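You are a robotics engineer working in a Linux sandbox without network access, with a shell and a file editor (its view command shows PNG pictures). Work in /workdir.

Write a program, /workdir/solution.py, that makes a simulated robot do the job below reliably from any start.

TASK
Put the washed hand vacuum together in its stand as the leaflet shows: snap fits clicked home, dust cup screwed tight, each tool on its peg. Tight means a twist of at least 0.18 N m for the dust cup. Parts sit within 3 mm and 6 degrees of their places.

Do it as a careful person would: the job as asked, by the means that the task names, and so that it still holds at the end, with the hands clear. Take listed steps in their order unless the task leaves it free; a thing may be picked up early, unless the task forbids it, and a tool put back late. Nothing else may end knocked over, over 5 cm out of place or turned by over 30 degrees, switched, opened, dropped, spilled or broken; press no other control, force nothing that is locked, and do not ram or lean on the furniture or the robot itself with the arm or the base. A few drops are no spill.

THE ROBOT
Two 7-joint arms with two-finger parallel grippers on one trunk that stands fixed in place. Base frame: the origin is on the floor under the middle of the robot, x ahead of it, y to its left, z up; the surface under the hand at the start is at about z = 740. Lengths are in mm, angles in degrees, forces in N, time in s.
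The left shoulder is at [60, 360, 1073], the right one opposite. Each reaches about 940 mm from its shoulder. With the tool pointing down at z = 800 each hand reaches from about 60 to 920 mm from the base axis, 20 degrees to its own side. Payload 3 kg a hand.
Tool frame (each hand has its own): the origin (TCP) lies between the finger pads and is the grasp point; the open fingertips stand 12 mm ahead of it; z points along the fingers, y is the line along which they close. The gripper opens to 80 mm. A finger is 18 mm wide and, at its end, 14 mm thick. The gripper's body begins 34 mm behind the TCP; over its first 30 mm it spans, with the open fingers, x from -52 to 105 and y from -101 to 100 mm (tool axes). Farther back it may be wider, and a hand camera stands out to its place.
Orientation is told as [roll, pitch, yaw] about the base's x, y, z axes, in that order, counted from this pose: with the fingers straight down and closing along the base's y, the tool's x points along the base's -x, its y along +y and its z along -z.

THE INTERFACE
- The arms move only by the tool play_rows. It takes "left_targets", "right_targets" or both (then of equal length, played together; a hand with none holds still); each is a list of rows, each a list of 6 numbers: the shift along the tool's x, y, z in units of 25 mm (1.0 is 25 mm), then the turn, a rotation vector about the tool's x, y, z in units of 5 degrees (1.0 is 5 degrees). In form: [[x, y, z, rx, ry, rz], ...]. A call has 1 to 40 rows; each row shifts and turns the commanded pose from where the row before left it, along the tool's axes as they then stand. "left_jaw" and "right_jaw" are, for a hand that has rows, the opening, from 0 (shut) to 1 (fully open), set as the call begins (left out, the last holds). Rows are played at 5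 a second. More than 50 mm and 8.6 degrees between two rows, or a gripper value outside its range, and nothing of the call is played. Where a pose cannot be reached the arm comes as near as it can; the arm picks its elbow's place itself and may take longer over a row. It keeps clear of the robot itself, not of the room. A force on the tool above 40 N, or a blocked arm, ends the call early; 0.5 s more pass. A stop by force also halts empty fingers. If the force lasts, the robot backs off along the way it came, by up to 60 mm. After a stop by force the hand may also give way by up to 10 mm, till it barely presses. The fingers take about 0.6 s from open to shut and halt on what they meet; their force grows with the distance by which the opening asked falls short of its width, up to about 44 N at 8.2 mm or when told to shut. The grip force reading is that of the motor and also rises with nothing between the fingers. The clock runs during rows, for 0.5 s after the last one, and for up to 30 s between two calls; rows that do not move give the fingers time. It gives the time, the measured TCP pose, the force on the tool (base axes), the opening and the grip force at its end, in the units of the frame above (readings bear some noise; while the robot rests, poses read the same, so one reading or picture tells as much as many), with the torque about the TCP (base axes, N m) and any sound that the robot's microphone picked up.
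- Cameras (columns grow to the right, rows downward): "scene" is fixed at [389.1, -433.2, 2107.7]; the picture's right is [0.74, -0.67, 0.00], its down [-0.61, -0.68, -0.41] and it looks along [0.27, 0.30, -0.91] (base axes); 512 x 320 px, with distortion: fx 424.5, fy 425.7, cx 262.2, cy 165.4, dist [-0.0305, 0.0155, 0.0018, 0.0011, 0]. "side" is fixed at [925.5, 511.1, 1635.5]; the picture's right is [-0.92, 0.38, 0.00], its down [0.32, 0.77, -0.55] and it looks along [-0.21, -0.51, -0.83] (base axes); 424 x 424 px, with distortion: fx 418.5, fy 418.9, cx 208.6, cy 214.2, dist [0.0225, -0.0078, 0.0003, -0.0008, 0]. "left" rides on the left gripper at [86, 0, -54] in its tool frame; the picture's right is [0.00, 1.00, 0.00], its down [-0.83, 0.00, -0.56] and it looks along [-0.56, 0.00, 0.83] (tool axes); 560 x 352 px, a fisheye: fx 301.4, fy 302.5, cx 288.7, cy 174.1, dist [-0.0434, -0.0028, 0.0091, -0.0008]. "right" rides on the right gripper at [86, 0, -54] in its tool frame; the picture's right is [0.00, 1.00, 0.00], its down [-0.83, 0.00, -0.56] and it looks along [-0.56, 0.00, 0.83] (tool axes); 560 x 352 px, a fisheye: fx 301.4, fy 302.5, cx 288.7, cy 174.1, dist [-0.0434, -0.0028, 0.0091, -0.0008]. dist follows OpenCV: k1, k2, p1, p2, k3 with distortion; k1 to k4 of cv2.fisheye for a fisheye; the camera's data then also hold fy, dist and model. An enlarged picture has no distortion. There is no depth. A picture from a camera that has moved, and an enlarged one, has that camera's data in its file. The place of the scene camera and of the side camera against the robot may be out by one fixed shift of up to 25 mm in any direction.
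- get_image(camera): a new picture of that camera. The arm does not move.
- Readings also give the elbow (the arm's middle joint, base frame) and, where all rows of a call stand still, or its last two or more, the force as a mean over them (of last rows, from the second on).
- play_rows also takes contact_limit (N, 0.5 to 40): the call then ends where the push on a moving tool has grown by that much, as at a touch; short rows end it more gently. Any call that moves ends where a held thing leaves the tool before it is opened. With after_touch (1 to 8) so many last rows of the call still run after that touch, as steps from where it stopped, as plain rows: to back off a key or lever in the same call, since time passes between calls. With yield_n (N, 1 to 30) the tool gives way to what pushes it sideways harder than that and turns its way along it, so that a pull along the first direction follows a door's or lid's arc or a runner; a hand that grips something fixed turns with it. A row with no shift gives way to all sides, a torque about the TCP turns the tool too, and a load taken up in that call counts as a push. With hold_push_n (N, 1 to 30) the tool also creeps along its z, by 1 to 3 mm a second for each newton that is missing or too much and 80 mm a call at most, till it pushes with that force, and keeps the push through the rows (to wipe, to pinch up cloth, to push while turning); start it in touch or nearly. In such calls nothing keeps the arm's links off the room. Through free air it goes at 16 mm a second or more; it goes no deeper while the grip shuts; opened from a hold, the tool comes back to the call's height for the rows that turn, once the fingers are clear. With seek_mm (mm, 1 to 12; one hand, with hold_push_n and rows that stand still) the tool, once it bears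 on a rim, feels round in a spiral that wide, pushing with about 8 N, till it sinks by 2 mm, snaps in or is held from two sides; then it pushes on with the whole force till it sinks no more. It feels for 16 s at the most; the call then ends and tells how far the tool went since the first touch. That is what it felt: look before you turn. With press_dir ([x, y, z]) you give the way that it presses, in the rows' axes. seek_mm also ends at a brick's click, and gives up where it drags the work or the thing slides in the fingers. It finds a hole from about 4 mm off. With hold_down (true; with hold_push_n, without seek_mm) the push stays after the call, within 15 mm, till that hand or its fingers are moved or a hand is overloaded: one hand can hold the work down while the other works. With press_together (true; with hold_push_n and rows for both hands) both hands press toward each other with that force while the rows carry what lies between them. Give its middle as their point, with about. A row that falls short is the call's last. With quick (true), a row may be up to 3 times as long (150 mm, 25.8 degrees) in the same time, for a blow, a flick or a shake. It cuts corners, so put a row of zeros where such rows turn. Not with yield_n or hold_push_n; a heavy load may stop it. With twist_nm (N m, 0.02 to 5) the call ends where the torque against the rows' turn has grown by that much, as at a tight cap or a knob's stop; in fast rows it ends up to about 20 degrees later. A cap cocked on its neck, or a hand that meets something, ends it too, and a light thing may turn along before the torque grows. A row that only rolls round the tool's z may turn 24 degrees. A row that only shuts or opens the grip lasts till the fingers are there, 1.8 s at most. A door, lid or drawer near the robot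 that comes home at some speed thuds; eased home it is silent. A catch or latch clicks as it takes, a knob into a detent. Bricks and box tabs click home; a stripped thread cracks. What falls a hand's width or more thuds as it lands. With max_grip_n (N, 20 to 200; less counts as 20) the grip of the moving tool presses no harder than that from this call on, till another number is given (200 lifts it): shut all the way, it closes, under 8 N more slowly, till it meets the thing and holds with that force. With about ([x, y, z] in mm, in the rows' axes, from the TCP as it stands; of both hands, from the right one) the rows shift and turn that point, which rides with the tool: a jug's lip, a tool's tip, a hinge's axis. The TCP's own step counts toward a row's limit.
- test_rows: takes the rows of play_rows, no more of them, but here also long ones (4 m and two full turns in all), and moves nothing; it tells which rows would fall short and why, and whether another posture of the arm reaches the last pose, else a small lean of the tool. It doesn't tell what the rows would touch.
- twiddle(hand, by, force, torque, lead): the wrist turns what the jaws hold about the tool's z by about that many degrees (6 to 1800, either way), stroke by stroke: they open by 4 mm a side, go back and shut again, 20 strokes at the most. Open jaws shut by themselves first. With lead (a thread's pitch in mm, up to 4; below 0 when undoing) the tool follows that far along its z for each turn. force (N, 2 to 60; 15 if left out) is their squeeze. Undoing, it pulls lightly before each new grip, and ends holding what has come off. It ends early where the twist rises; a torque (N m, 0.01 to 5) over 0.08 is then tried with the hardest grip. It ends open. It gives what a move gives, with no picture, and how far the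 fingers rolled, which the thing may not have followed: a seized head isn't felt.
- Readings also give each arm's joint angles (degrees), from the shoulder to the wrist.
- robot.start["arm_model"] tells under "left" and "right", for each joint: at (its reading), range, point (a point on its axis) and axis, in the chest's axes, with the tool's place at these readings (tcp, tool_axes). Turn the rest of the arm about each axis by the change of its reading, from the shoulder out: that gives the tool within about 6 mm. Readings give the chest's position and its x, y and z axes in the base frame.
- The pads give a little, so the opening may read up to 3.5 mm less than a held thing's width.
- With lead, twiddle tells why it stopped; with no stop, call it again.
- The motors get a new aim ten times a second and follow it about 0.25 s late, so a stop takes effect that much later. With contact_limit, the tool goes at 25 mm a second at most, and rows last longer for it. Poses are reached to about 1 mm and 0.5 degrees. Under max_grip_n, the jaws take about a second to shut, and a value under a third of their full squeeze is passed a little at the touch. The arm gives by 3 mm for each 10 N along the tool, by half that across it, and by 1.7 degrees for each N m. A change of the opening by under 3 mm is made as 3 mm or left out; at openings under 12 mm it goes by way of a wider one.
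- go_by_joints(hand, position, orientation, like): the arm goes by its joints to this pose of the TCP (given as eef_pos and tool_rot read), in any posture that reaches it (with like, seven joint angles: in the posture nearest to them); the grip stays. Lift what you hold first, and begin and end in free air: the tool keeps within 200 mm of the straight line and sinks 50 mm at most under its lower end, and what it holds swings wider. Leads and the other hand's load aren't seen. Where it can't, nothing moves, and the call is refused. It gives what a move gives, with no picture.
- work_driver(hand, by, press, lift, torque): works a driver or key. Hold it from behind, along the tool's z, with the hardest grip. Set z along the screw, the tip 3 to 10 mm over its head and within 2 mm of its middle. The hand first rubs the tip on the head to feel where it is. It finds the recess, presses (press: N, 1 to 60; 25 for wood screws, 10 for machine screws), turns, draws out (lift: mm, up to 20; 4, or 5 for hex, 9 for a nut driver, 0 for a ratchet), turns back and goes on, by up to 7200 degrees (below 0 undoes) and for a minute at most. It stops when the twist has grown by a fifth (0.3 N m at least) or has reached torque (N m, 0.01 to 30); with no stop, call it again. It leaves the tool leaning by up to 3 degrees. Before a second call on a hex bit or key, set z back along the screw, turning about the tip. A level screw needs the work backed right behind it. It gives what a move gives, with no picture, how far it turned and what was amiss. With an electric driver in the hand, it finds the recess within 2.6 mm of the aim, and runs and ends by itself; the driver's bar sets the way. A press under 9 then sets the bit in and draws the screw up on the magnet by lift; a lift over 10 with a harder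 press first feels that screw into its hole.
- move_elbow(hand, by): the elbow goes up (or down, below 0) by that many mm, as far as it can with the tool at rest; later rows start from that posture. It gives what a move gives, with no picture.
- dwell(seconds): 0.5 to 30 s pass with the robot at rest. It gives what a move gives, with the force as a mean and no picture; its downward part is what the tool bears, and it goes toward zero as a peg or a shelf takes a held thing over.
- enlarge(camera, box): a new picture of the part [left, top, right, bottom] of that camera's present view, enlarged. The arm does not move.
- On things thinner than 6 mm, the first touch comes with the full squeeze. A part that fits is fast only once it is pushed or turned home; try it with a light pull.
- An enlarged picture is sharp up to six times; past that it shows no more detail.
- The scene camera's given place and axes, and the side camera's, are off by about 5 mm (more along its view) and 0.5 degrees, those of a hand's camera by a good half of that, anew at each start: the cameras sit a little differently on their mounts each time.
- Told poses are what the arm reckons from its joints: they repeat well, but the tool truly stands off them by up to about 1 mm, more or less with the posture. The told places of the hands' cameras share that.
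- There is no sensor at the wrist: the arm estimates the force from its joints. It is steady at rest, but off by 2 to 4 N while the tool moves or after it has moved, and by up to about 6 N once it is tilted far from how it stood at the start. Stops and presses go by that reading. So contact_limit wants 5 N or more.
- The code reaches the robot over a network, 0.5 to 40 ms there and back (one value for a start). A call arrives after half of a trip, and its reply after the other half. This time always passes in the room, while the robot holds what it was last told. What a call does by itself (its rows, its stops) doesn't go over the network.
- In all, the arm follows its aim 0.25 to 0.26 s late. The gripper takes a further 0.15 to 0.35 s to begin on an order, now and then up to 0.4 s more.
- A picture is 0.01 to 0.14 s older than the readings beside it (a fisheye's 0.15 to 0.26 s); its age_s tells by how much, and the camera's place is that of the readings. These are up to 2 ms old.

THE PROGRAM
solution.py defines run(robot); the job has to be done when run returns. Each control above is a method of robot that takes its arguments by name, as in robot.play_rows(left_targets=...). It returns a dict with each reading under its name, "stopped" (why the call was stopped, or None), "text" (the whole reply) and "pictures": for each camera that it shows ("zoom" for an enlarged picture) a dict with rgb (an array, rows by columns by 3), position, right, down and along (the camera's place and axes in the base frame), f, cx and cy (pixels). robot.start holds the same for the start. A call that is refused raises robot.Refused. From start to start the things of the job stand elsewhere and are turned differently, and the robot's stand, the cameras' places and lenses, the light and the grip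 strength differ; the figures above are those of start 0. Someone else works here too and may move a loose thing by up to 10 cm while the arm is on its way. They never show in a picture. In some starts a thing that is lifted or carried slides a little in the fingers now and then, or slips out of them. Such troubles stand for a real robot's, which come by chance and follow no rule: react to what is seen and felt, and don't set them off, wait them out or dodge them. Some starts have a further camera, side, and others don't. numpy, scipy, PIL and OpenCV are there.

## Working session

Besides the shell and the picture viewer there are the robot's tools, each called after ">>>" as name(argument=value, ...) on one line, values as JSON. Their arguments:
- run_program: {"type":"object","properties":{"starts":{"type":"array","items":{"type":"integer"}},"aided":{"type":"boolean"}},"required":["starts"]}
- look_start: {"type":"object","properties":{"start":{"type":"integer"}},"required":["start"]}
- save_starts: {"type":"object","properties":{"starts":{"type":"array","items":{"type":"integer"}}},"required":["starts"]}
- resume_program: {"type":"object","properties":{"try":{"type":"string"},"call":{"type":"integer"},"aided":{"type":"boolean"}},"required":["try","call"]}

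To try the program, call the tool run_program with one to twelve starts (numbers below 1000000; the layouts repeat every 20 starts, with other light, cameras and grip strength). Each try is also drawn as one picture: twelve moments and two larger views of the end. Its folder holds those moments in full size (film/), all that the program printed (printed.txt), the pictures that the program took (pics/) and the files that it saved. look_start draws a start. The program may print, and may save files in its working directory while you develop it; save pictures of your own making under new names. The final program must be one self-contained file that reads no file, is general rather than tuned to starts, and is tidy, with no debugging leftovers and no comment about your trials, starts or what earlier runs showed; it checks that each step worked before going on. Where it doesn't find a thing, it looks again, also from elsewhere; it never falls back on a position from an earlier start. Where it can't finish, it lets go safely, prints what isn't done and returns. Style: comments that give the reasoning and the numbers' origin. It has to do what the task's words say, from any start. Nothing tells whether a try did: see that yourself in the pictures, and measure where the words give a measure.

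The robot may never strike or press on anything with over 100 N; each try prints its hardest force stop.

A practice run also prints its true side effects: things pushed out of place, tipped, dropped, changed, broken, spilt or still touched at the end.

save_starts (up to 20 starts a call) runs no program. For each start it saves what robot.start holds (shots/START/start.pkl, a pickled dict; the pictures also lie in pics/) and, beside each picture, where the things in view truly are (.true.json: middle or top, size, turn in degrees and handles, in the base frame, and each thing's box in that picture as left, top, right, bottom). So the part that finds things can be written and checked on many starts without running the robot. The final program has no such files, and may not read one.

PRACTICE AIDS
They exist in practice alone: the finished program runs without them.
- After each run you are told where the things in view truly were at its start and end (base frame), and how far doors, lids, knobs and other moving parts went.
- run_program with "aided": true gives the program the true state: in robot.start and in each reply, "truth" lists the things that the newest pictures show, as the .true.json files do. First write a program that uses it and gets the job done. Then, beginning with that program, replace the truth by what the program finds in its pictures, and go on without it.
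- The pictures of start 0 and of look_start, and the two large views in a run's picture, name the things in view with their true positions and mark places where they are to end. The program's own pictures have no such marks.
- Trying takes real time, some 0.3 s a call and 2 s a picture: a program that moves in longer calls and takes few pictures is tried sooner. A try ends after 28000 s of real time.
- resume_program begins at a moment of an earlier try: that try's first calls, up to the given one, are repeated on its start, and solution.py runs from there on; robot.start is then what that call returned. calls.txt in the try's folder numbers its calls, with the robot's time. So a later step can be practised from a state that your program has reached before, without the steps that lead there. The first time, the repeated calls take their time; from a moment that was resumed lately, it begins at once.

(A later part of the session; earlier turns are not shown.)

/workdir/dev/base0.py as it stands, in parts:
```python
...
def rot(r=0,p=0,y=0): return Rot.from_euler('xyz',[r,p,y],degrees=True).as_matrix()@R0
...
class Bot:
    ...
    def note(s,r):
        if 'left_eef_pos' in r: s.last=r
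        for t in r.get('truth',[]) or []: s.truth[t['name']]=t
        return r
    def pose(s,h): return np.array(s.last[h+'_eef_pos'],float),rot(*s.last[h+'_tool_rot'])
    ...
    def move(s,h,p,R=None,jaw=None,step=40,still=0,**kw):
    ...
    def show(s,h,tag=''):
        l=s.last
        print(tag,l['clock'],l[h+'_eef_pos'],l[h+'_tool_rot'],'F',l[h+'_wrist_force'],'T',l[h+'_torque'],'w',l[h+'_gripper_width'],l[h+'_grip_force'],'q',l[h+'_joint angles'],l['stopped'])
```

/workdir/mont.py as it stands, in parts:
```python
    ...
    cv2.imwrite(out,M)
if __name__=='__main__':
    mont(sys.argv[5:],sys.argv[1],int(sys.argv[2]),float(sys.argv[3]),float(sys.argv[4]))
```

View /workdir/v/a.png

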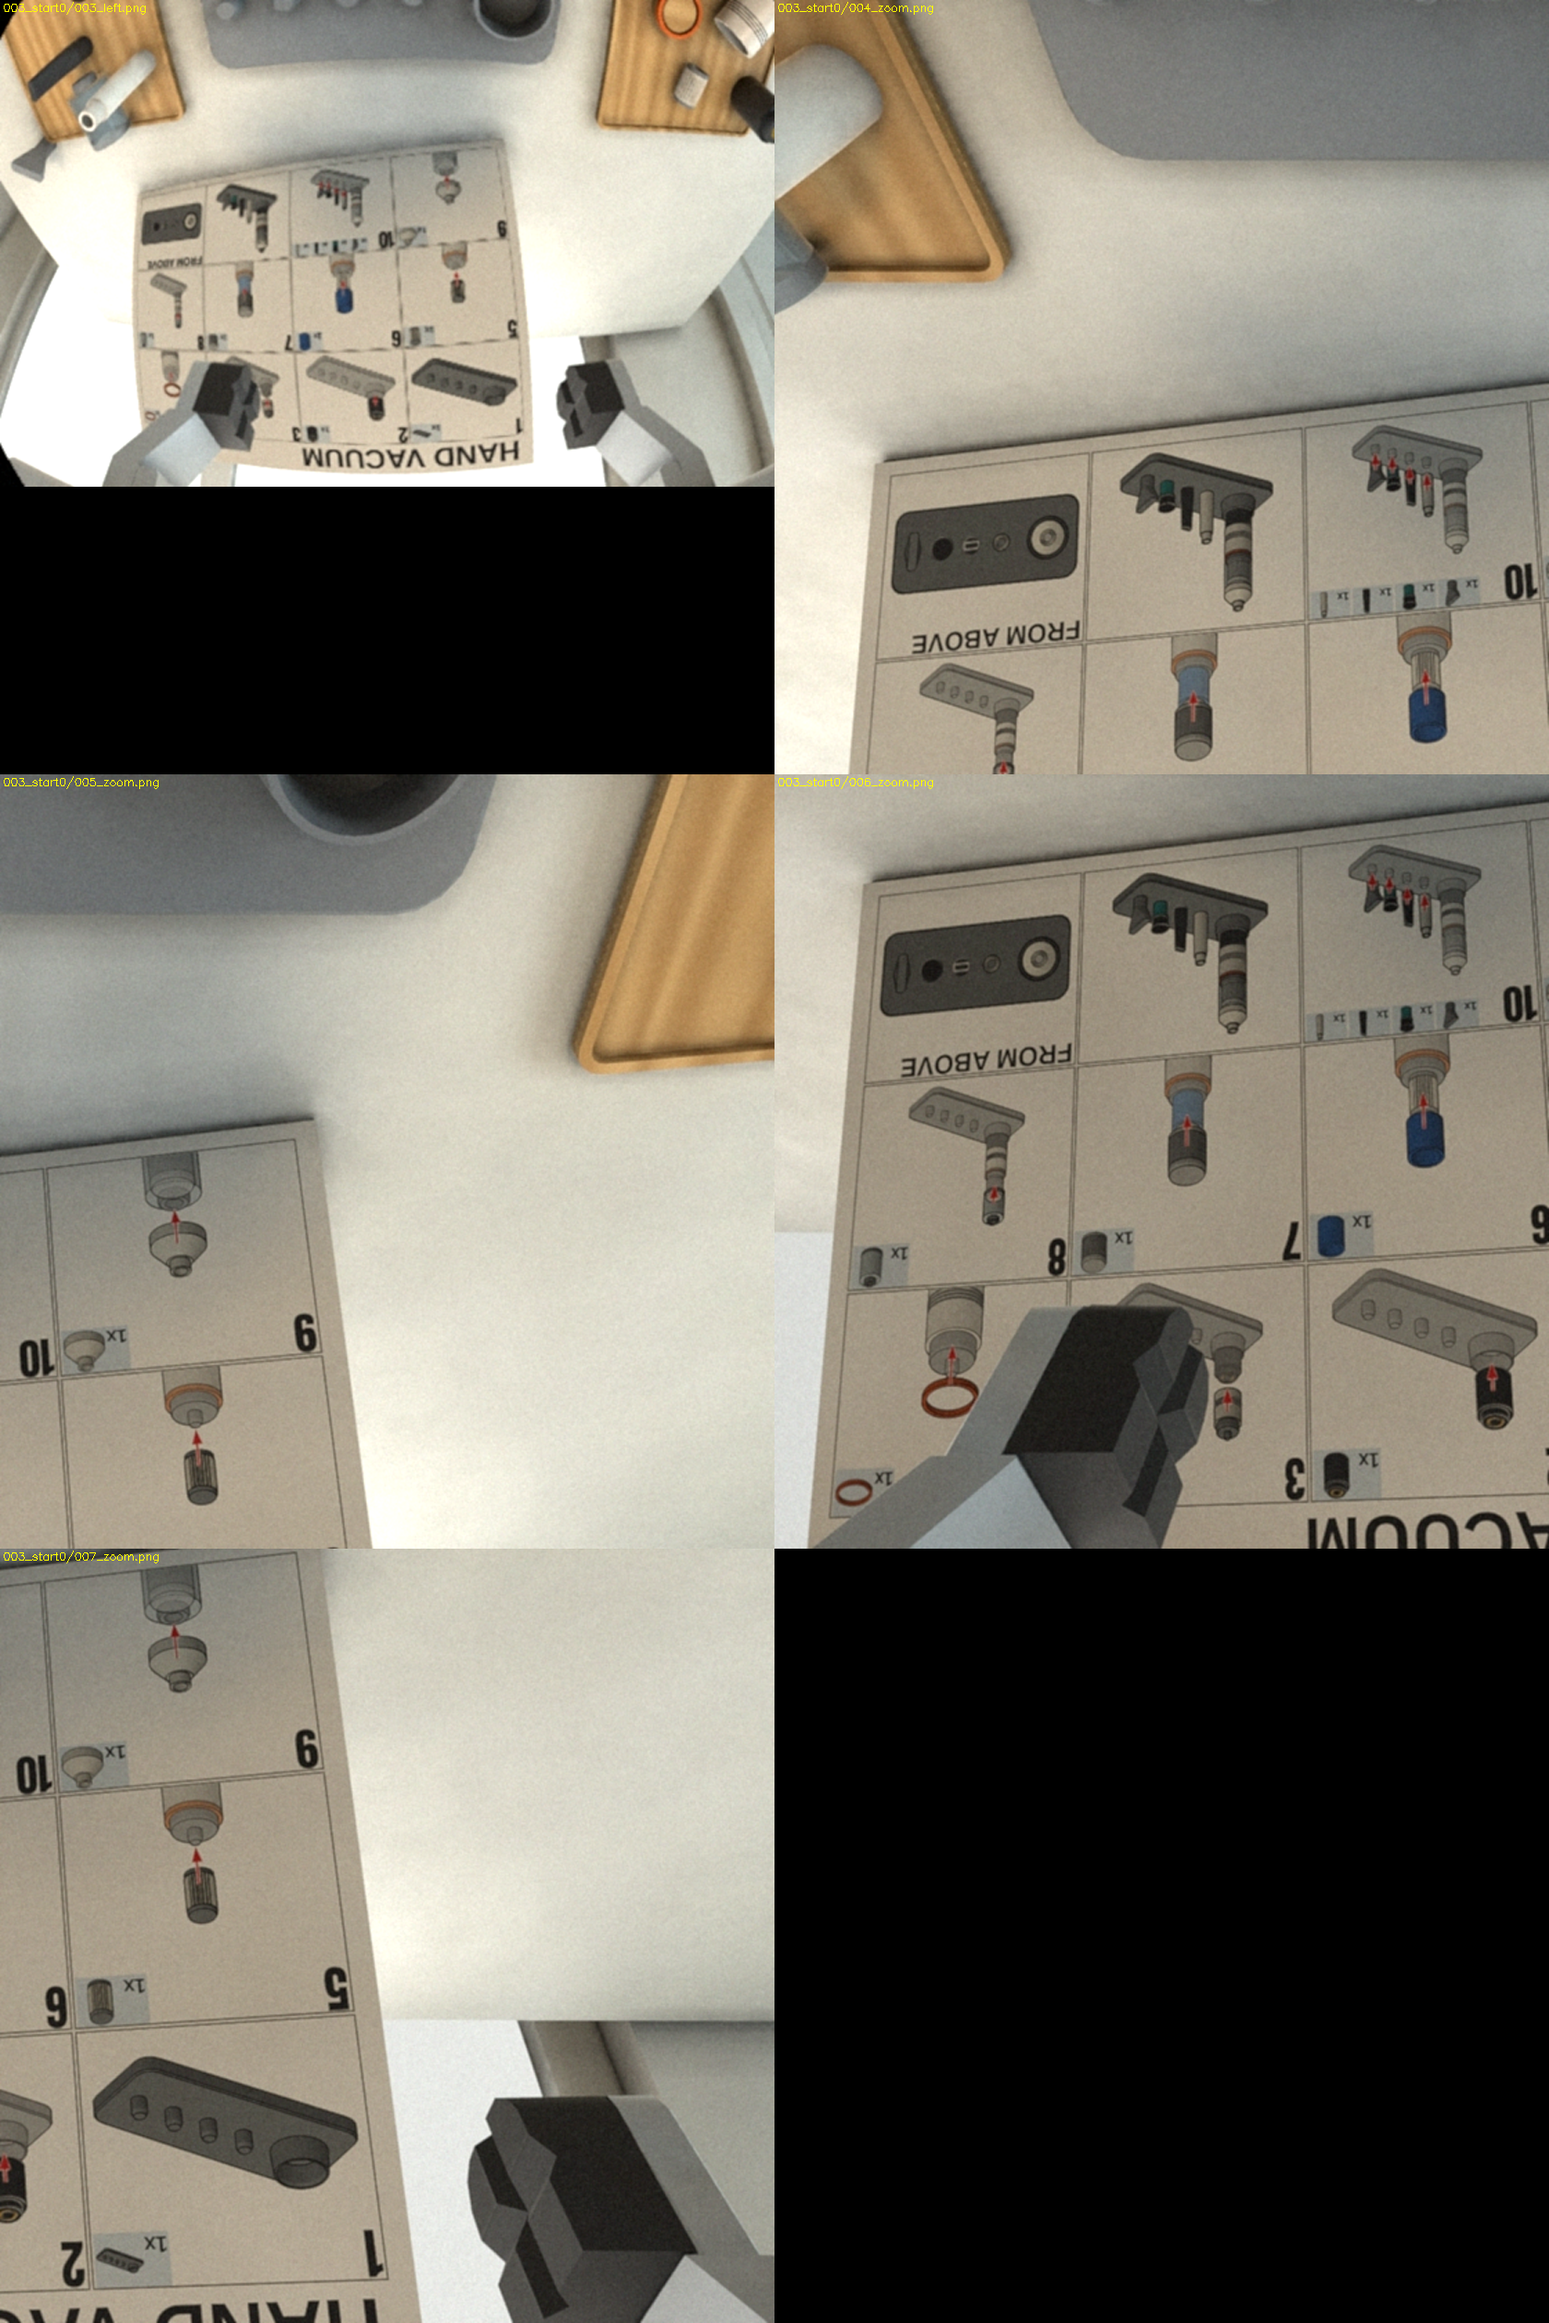

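```bash
cd /workdir; cat >> dev/base0.py <<'E'
def project(pic,P):
    P=np.asarray(P,float); d=P-np.asarray(pic['position'])
    x,y,z=d@pic['right'],d@pic['down'],d@pic['along']
    if pic.get('model')=='fisheye':
        r=np.hypot(x,y)+1e-9; t=np.arctan2(r,z); k=pic['dist']; t2=t*t
        s=t*(1+t2*(k[0]+t2*(k[1]+t2*(k[2]+t2*k[3]))))/r
        return np.stack([pic['f']*x*s+pic['cx'],pic['fy']*y*s+pic['cy']],-1)
    x,y=x/z,y/z
    if 'dist' in pic:
        k1,k2,p1,p2,k3=pic['dist']; r2=x*x+y*y; s=1+r2*(k1+r2*(k2+r2*k3))
        x,y=x*s+2*p1*x*y+p2*(r2+2*x*x),y*s+p1*(r2+2*y*y)+2*p2*x*y
    return np.stack([pic['f']*x+pic['cx'],pic.get('fy',pic['f'])*y+pic['cy']],-1)
def zoom(robot,cam,pic,P,rad):
    c=project(pic,P); r=rad*pic['f']/np.linalg.norm(np.array(P)-pic['position'])
    H,W=pic['rgb'].shape[:2]
    box=[int(max(0,c[0]-r)),int(max(0,c[1]-r)),int(min(W,c[0]+r)),int(min(H,c[1]+r))]
    return robot.enlarge(camera=cam,box=box)['pictures']['zoom']
E
cat dev/base0.py > solution.py; cat >> solution.py <<'E'
def run(robot):
    b=Bot(robot); T=dict(b.truth)
    b.move('right',[560,-330,1050],rot())
    r=b.move('left',[840,-140,980],rot(0,-15,0),still=4)
    pic=robot.get_image(camera='left')['pictures']['left']
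    zoom(robot,'left',pic,[975,-255,790],55);zoom(robot,'left',pic,[975,-160,790],55);zoom(robot,'left',pic,[965,-65,790],55)
    b.move('left',[700,250,1000],rot(0,0,0))
    b.move('left',[520,260,880],rot(0,-25,0),still=4)
    pic=robot.get_image(camera='left')['pictures']['left']
    for n,r in [('battery pack',50),('motor unit',60),('pleated filter',30),('foam sleeve',30),('mesh strainer',36),('sealing ring',36)]: zoom(robot,'left',pic,T[n]['centre'],r)
    b.move('right',[520,-330,880],rot(0,-25,0),still=4)
    pic=robot.get_image(camera='right')['pictures']['right']
    for n,r in [('dust cup',55),('nose cone',36),('extension tube',65),('crevice nozzle',60),('dusting brush',40),('mattress nozzle',45)]: zoom(robot,'right',pic,T[n]['centre'],r)
    robot.enlarge(camera='right',box=[80,230,240,352])
E
cat > last.sh <<'E'
ls -d runs/* | tail -${1:-1}
E
```

```text
(no output)
```

>>> run_program(starts=[0,5], aided=true)

```text
start 0: the program ran to its end; ended at 14 s after 24 calls; force stops 0; side effects: none; picture: runs/004_start0/film.png
truly, at the start (base frame, mm): battery pack middle [825.0, 358.0, 780.0], turned 67.0 degrees; sealing ring middle [761.0, 222.0, 760.0], turned -84.0 degrees; foam sleeve middle [666.0, 312.0, 764.0], turned -84.0 degrees; mesh strainer middle [664.0, 200.0, 768.0], turned -160.0 degrees; extension tube middle [819.0, -249.0, 796.0], turned -167.0 degrees; crevice nozzle middle [785.0, -319.0, 788.0], turned -13.0 degrees; dusting brush middle [717.0, -256.0, 772.0], turned 91.0 degrees; mattress nozzle middle [891.0, -448.0, 769.0], turned -29.0 degrees; motor unit middle [728.0, 305.0, 770.0], turned 150.0 degrees; pleated filter middle [830.0, 263.0, 758.0], turned -5.0 degrees; dust cup middle [846.0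, -307.0, 771.0], turned 98.0 degrees; nose cone middle [652.0, -302.0, 765.0], turned -91.0 degrees; nozzle tray middle [753.0, -330.0, 745.0], turned -90.0 degrees; vacuum parts tray middle [756.0, 271.0, 751.0], turned -84.0 degrees; vacuum stand middle [778.0, -30.0, 763.0], turned -90.0 degrees
truly, at the end (base frame, mm): battery pack middle [825.0, 358.0, 780.0], turned 67.0 degrees; sealing ring middle [761.0, 222.0, 760.0], turned -84.0 degrees; foam sleeve middle [666.0, 312.0, 764.0], turned -84.0 degrees; mesh strainer middle [664.0, 200.0, 768.0], turned -160.0 degrees; extension tube middle [819.0, -249.0, 796.0], turned -167.0 degrees; crevice nozzle middle [785.0, -319.0, 788.0], turned -13.0 degrees; dusting brush middle [717.0, -256.0, 772.0], turned 91.0 degrees; mattress nozzle middle [891.0, -448.0, 769.0], turned -29.0 degrees; motor unit middle [728.0, 305.0, 770.0], turned 150.0 degrees; pleated filter middle [830.0, 263.0, 758.0], turned -5.0 degrees; dust cup middle [846.0, -307.0, 771.0], turned 98.0 degrees; nose cone middle [652.0, -302.0, 765.0], turned -91.0 degrees; nozzle tray middle [753.0, -330.0, 745.0], turned -90.0 degrees; vacuum parts tray middle [756.0, 271.0, 751.0], turned -84.0 degrees; vacuum stand middle [778.0, -30.0, 763.0], turned -90.0 degrees

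start 5: the program ran to its end; ended at 13 s after 24 calls; force stops 0; side effects: none; picture: runs/004_start5/film.png
truly, at the start (base frame, mm): battery pack middle [812.0, 320.0, 780.0], turned -122.0 degrees; sealing ring middle [717.0, 221.0, 760.0], turned -89.0 degrees; foam sleeve middle [653.0, 335.0, 764.0], turned -4.0 degrees; mesh strainer middle [609.0, 207.0, 768.0], turned -56.0 degrees; extension tube middle [694.0, -436.0, 796.0], turned 168.0 degrees; crevice nozzle middle [601.0, -368.0, 788.0], turned -43.0 degrees; dusting brush middle [619.0, -428.0, 772.0], turned -176.0 degrees; mattress nozzle middle [720.0, -377.0, 775.0], turned 64.0 degrees; motor unit middle [716.0, 321.0, 787.0], turned -89.0 degrees; pleated filter middle [830.0, 200.0, 758.0], turned 62.0 degrees; dust cup middle [801.0, -328.0, 782.0], turned -89.0 degrees; nose cone middle [821.0, -441.0, 765.0], turned 17.0 degrees; vacuum parts tray middle [717.0, 271.0, 751.0], turned -89.0 degrees; nozzle tray middle [717.0, -379.0, 745.0], turned -89.0 degrees; vacuum stand middle [728.0, -80.0, 763.0], turned -90.0 degrees
truly, at the end (base frame, mm): battery pack middle [812.0, 320.0, 780.0], turned -122.0 degrees; sealing ring middle [717.0, 221.0, 760.0], turned -89.0 degrees; foam sleeve middle [653.0, 335.0, 764.0], turned -4.0 degrees; mesh strainer middle [609.0, 207.0, 768.0], turned -56.0 degrees; extension tube middle [694.0, -436.0, 796.0], turned 168.0 degrees; crevice nozzle middle [601.0, -368.0, 788.0], turned -43.0 degrees; dusting brush middle [619.0, -428.0, 772.0], turned -176.0 degrees; mattress nozzle middle [720.0, -377.0, 775.0], turned 64.0 degrees; motor unit middle [716.0, 321.0, 787.0], turned -89.0 degrees; pleated filter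 middle [830.0, 200.0, 758.0], turned 62.0 degrees; dust cup middle [801.0, -328.0, 782.0], turned -89.0 degrees; nose cone middle [821.0, -441.0, 765.0], turned 17.0 degrees; nozzle tray middle [717.0, -379.0, 745.0], turned -89.0 degrees; vacuum parts tray middle [717.0, 271.0, 751.0], turned -89.0 degrees; vacuum stand middle [728.0, -80.0, 763.0], turned -90.0 degrees
```

```bash
cd /workdir; cat > m2.py <<'E'
# usage: m2.py out cols cell gain flip files...   (crops black borders, fits each picture in a cell)
import sys, cv2, numpy as np
out,cols,cell,gain,flip=sys.argv[1],int(sys.argv[2]),int(sys.argv[3]),float(sys.argv[4]),int(sys.argv[5])
ims=[]
for f in sys.argv[6:]:
    im=cv2.imread(f)
    if flip: im=im[::-1,::-1]
    s=cell/max(im.shape[:2]); im=cv2.resize(np.clip(im*gain,0,255).astype(np.uint8),None,fx=s,fy=s,interpolation=cv2.INTER_AREA if s<1 else cv2.INTER_CUBIC)
    cv2.putText(im,'/'.join(f.split('/')[-3::2])[:-4],(3,12),0,0.4,(0,255,255),1); ims.append(im)
h=max(i.shape[0] for i in ims); w=max(i.shape[1] for i in ims); rows=(len(ims)+cols-1)//cols
M=np.zeros((rows*h,cols*w,3),np.uint8)
for k,i in enumerate(ims): M[k//cols*h:k//cols*h+i.shape[0],k%cols*w:k%cols*w+i.shape[1]]=i
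cv2.imwrite(out,M)
E
python3 m2.py v/a.png 4 420 1.1 1 runs/004_start0/pics/*zoom.png;python3 m2.py v/b.png 4 420 1.1 1 $(ls runs/004_start5/pics/*zoom.png | tail -13 | head -12)
```

```text
(no output)
```

View /workdir/v/a.png

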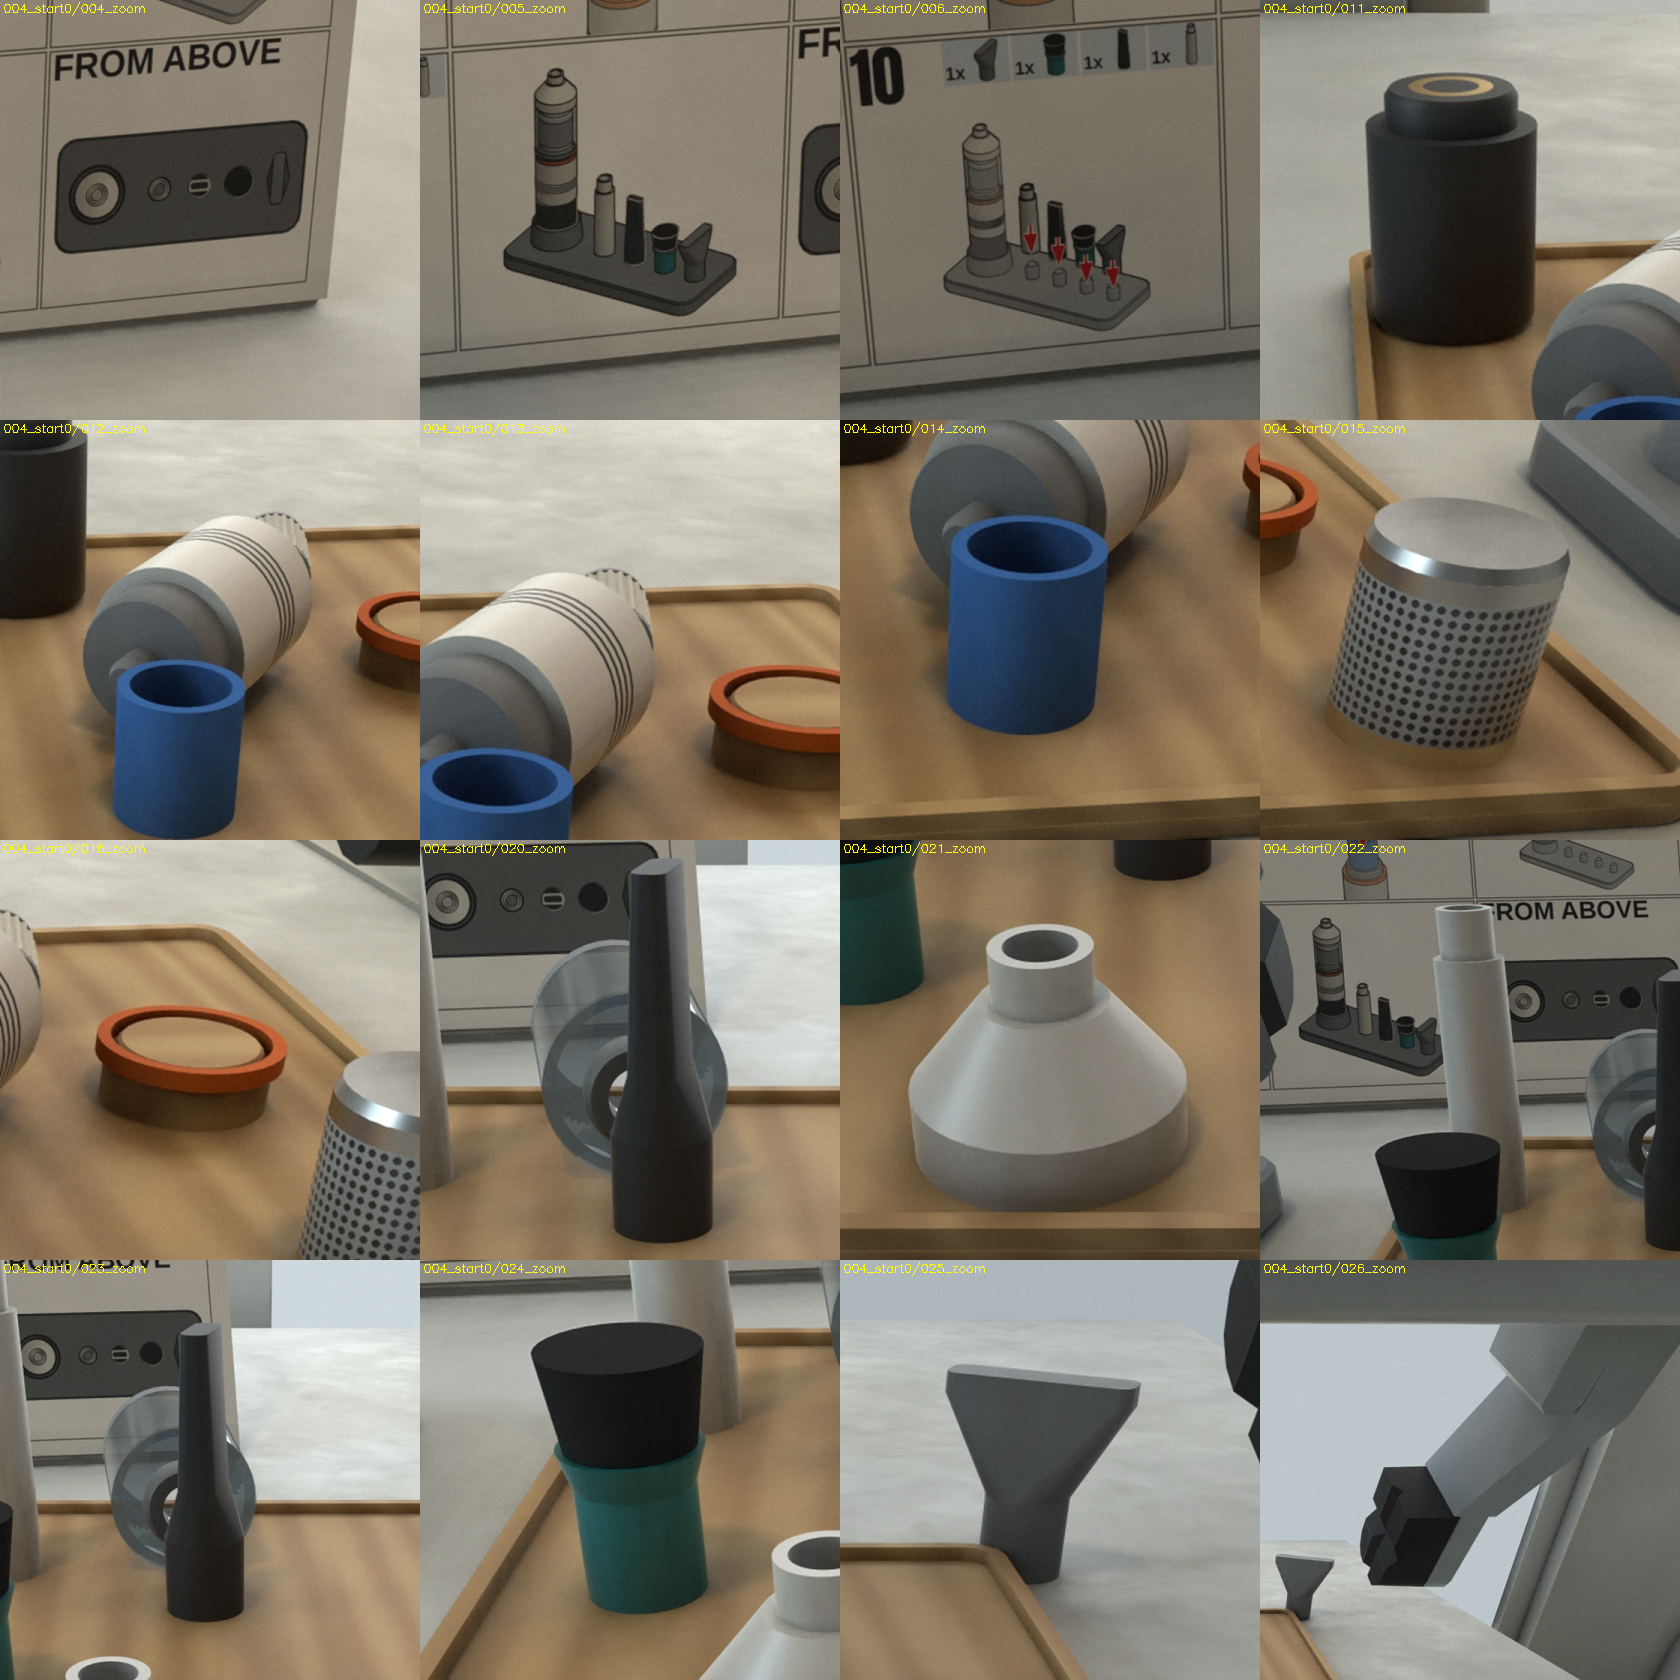

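View /workdir/v/b.png

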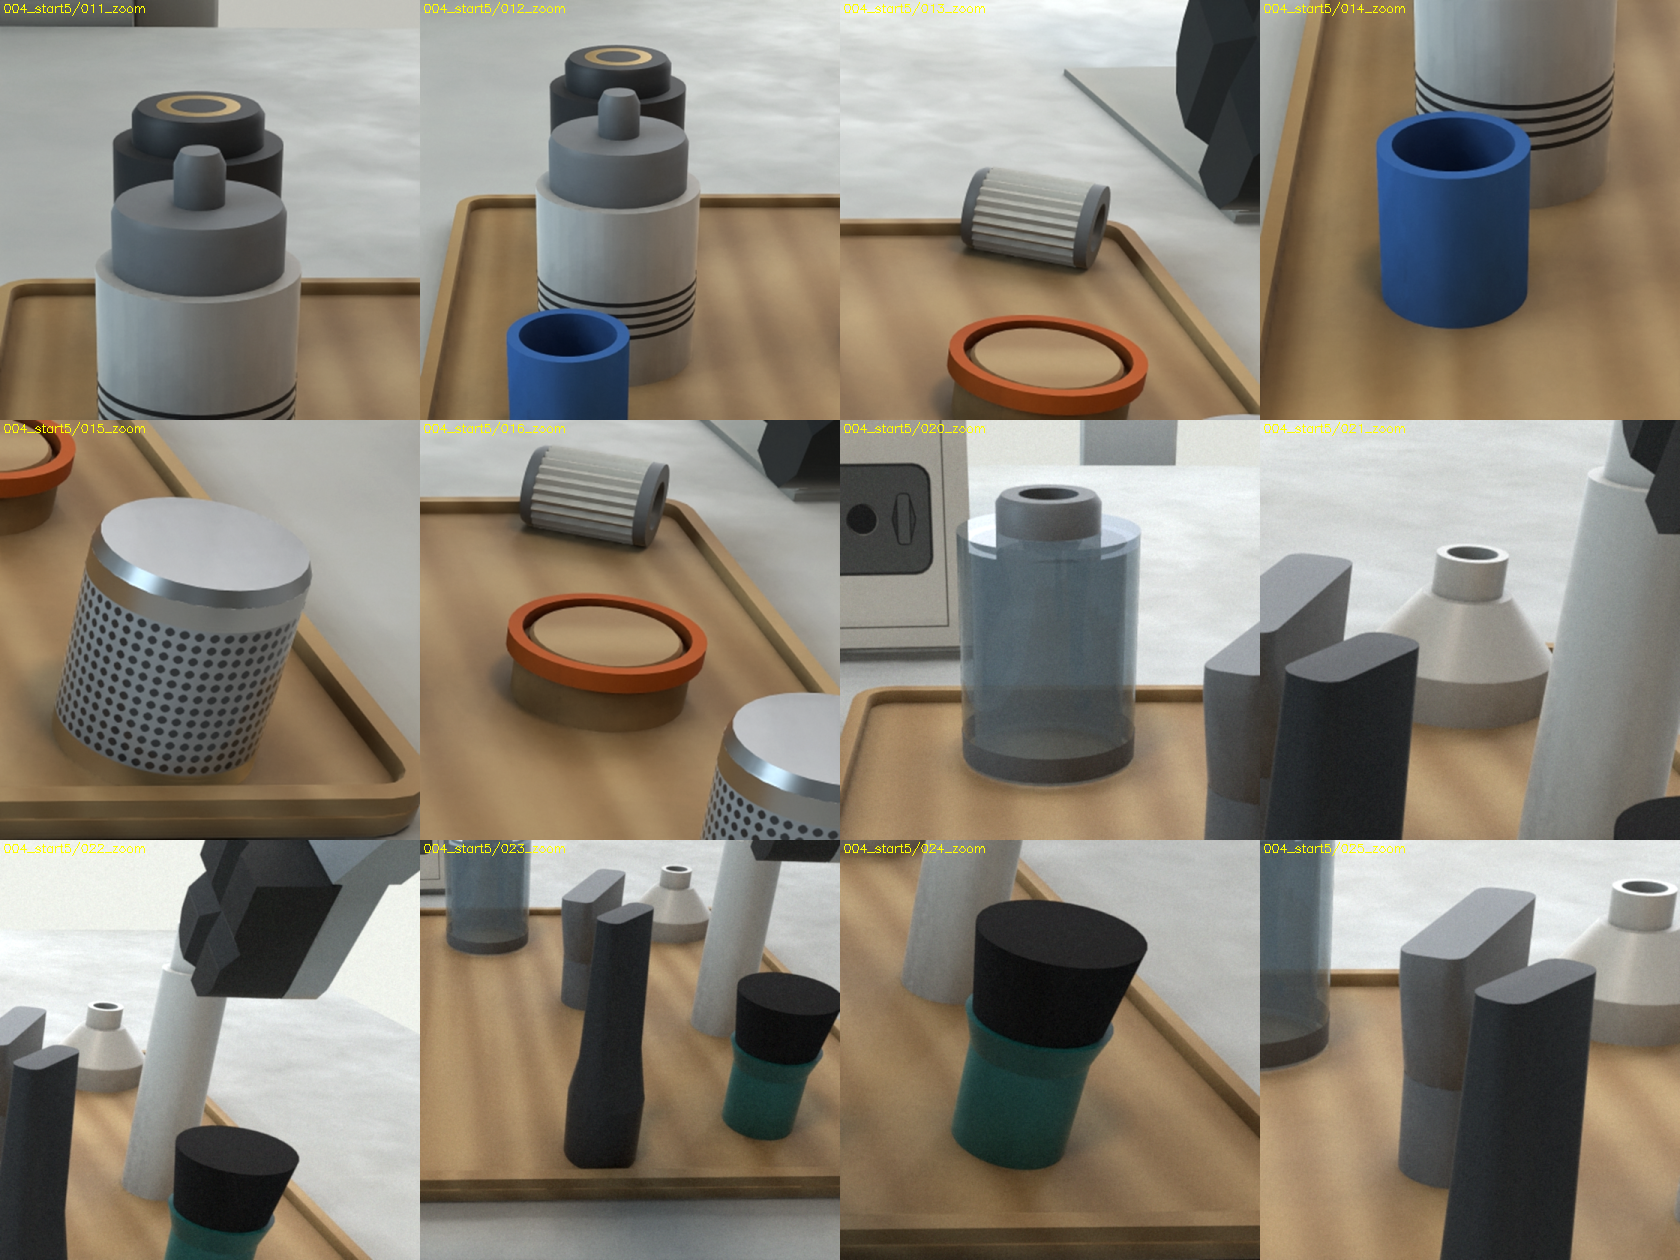

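```bash
cd /workdir; cat dev/base0.py > solution.py; cat >> solution.py <<'E'
import pickle
def run(robot):
    b=Bot(robot); T=dict(b.truth); out=[]
    def snap(cam,box=None,tag=''):
        robot.dwell(seconds=1.0); b.note(robot.dwell(seconds=0.5))
        p=(robot.get_image(camera=cam)['pictures'][cam] if box is None else robot.enlarge(camera=cam,box=box)['pictures']['zoom'])
        out.append((tag,cam,p,{h:b.pose(h) for h in('left','right')})); return p
    # right camera looks along +y at the left gripper
    b.move('right',[560,-200,1050],rot())
    b.move('left',[560,220,1020],rot())
    b.move('right',[560,-100,1120],rot(0,-56,90),still=3); b.show('right')
    snap('right',tag='g'); snap('right',[150,60,430,290],'g')
    b.move('left',[560,220,1020],rot(0,0,-90)); b.show('left')
    snap('right',[150,60,430,290],'g')
    b.move('left',[560,60,1040],rot(0,0,-90)); b.show('left')
    p=snap('right',tag='g'); out.append(('f','right',zoom(robot,'right',p,[560,60,1050],55),{h:b.pose(h) for h in('left','right')}))
    b.move('left',[560,60,1040],rot(0,0,-30)); b.show('left')
    p=snap('right',tag='g'); P,R=b.pose('left'); out.append(('f','right',zoom(robot,'right',p,P+R[:,1]*44,25),{h:b.pose(h) for h in('left','right')}))
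    b.move('left',[560,220,1020],rot(0,0,0))
    b.move('right',[560,-300,1050],rot())
    S=np.array(T['vacuum stand']['centre'])
    for yaw,pitch,dz in [(0,0,190),(0,25,150),(-60,15,170),(60,15,170),(0,-20,150)]:
        R=rot(0,pitch,yaw); d=R@np.array([-.56,0,.83]); c=S-d*(dz+80)/-d[2]; b.move('left',c-R@np.array([86,0,-54]),R); b.show('left')
        p=snap('left',tag='s')
        for dy in (90,0,-90): out.append(('s','left',zoom(robot,'left',p,S+[0,dy,0],62),{h:b.pose(h) for h in('left','right')}))
    pickle.dump((T,out),open('views.pkl','wb'))
E
```

```text
(no output)
```

>>> run_program(starts=[9], aided=true)

```text
start 9: the program ran to its end; ended at 58 s after 60 calls; force stops 0; side effects: none; picture: runs/005_start9/film.png
truly, at the start (base frame, mm): battery pack middle [753.0, 224.0, 780.0], turned -95.0 degrees; sealing ring middle [660.0, 132.0, 760.0], turned -95.0 degrees; foam sleeve middle [580.0, 255.0, 764.0], turned 1.0 degrees; mesh strainer middle [741.0, 94.0, 768.0], turned -128.0 degrees; extension tube middle [630.0, -443.0, 796.0], turned -173.0 degrees; crevice nozzle middle [605.0, -345.0, 788.0], turned -176.0 degrees; dusting brush middle [576.0, -460.0, 772.0], turned 41.0 degrees; mattress nozzle middle [679.0, -407.0, 775.0], turned -30.0 degrees; motor unit middle [669.0, 232.0, 787.0], turned -95.0 degrees; pleated filter middle [740.0, 171.0, 758.0], turned -101.0 degrees; dust cup middle [746.0, -368.0, 782.0], turned -87.0 degrees; nose cone middle [767.0, -435.0, 765.0], turned -81.0 degrees; vacuum parts tray middle [664.0, 182.0, 751.0], turned -95.0 degrees; nozzle tray middle [664.0, -423.0, 745.0], turned -87.0 degrees; vacuum stand middle [678.0, -130.0, 763.0], turned -90.0 degrees
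truly, at the end (base frame, mm): battery pack middle [753.0, 224.0, 780.0], turned -95.0 degrees; sealing ring middle [660.0, 132.0, 760.0], turned -95.0 degrees; foam sleeve middle [580.0, 255.0, 764.0], turned 1.0 degrees; mesh strainer middle [741.0, 94.0, 768.0], turned -128.0 degrees; extension tube middle [630.0, -443.0, 796.0], turned -173.0 degrees; crevice nozzle middle [605.0, -345.0, 788.0], turned -176.0 degrees; dusting brush middle [576.0, -460.0, 772.0], turned 41.0 degrees; mattress nozzle middle [679.0, -407.0, 775.0], turned -30.0 degrees; motor unit middle [669.0, 232.0, 787.0], turned -95.0 degrees; pleated filter middle [740.0, 171.0, 758.0], turned -101.0 degrees; dust cup middle [746.0, -368.0, 782.0], turned -87.0 degrees; nose cone middle [767.0, -435.0, 765.0], turned -81.0 degrees; vacuum stand middle [678.0, -130.0, 763.0], turned -90.0 degrees; nozzle tray middle [664.0, -423.0, 745.0], turned -87.0 degrees
 7.7 [560.2, -100.4, 1119.8] [-0.1, -56.1, 89.7] F [-1.9, 0.4, 0.5] T [-0.17, -0.25, -0.33] w 80.0 0.0 q [19.4, -3.9, -5.0, 125.8, 65.4, 61.5, -111.1] None
 15.8 [560.6, 219.6, 1019.6] [-0.1, 0.1, -90.1] F [0.5, -0.1, 0.8] T [0.09, 0.02, 0.19] w 80.0 0.1 q [10.3, -1.3, 5.3, 128.1, 0.1, 53.4, -74.5] None
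 19.8 [560.0, 59.3, 1040.0] [-0.1, 0.2, -90.0] F [1.5, 0.8, 0.2] T [0.09, 0.3, 0.08] w 80.0 0.1 q [18.6, 8.1, 12.9, 113.2, -2.2, 59.2, -57.5] None
 24.8 [559.9, 59.9, 1039.6] [-0.1, 0.0, -29.7] F [-0.1, 0.4, 1.0] T [-0.11, 0.23, 0.04] w 80.0 0.0 q [21.6, 7.8, 9.7, 113.5, -1.4, 58.8, 2.2] None
 34.6 [582.7, -128.2, 976.6] [-0.3, 0.7, 0.8] F [2.5, 5.0, -0.9] T [-0.27, 0.35, 0.38] w 80.0 0.0 q [33.9, 35.6, 11.8, 81.8, -6.8, 63.6, 47.4] None
 38.8 [643.9, -130.1, 939.0] [0.2, 13.7, -0.1] F [-0.5, 0.4, 2.0] T [0.0, 0.06, 0.25] w 80.0 0.1 q [34.3, 68.4, 12.0, 27.8, -2.6, 94.9, 39.8] None
 44.1 [611.2, -115.1, 963.4] [10.0, 9.4, -58.1] F [-0.4, 0.2, 1.2] T [0.02, -0.15, -0.07] w 80.0 0.1 q [27.8, 46.0, 24.9, 68.2, -30.0, 78.2, -3.4] None
 50.5 [611.2, -144.9, 963.7] [-9.7, 9.2, 58.1] F [-0.4, 0.0, 1.2] T [0.3, 0.23, 0.14] w 80.0 0.1 q [29.4, 36.6, 14.8, 86.1, -1.7, 47.1, 100.5] None
 55.6 [400.6, -130.0, 955.9] [-0.1, -31.5, 0.0] F [-0.2, -0.5, 2.1] T [0.07, 0.05, 0.06] w 80.0 0.1 q [49.7, 12.6, 9.6, 124.5, -51.9, 37.3, 99.5] None
```

```bash
cd /workdir; python3 m2.py v/a.png 3 560 1.1 1 $(ls runs/005_start9/pics/*.png | tail -n +5 | head -9)
```

```text
(no output)
```

View /workdir/v/a.png

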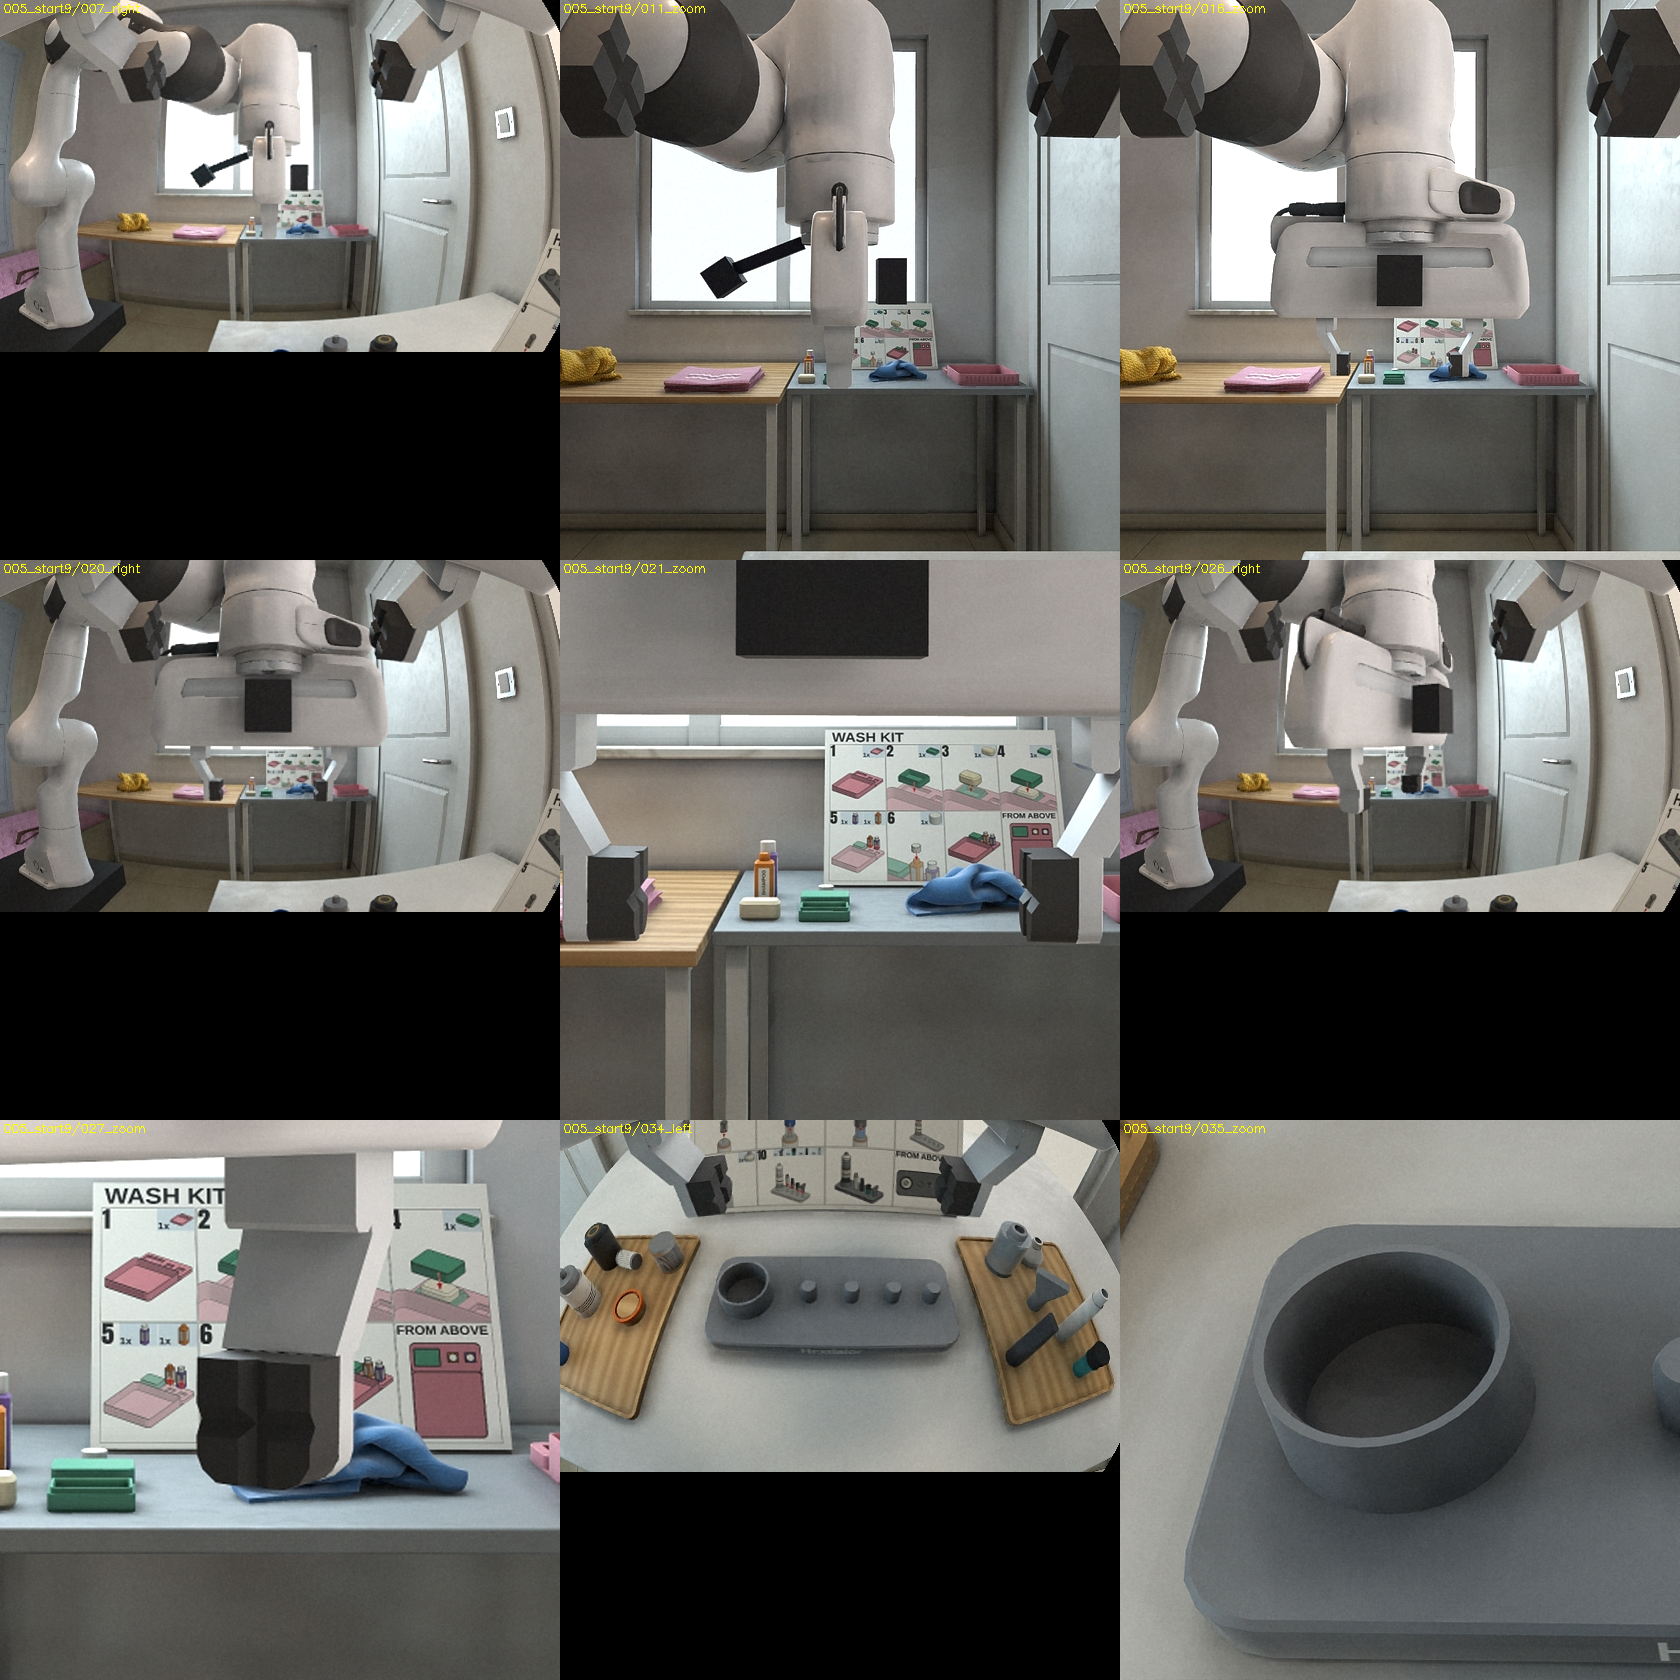

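```bash
cd /workdir; cat > dev/meas.py <<'E'
import pickle,sys; sys.path.insert(0,'dev')
from base0 import *
T,out=pickle.load(open('runs/005_start9/views.pkl','rb'))
def rect(pic,P,U,V,u0,u1,v0,v1,s,step):
    u,v=np.meshgrid(np.arange(u0,u1,1/s),np.arange(v0,v1,1/s))
    q=project(pic,P+u[...,None]*U+v[...,None]*V).astype(np.float32)
    im=cv2.remap(pic['rgb'][...,::-1].copy(),q[...,0],q[...,1],cv2.INTER_CUBIC)
    im=(255*(im/255.)**.7).astype(np.uint8); o=im.copy()
    for a in range(-400,400,step):
        if u0<=a<u1: cv2.line(o,(int((a-u0)*s),0),(int((a-u0)*s),9999),(0,255,0),1); cv2.putText(im,str(a),(int((a-u0)*s)+1,10),0,.33,(0,0,255))
        if v0<=a<v1: cv2.line(o,(0,int((a-v0)*s)),(9999,int((a-v0)*s)),(0,255,0),1); cv2.putText(im,str(a),(0,int((a-v0)*s)-1),0,.33,(0,0,255))
    return cv2.addWeighted(im,.8,o,.2,0)
if __name__=='__main__':
    ims=[]
    P,R=out[1][3]['left']; ims.append(rect(out[1][2],P,R[:,0],R[:,2],-90,130,-240,20,2.4,20))
    P,R=out[2][3]['left']; ims.append(rect(out[2][2],P-R[:,0]*15,R[:,1],R[:,2],-120,120,-240,20,2.4,20))
    P,R=out[4][3]['left']; ims.append(rect(out[4][2],P-R[:,0]*9,R[:,1],R[:,2],25,70,-45,18,9.9,5))
    h=min(i.shape[0] for i in ims); cv2.imwrite('v/a.png',np.hstack([i[:h] for i in ims]))
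E
python3 dev/meas.py
```

```text
(no output)
```

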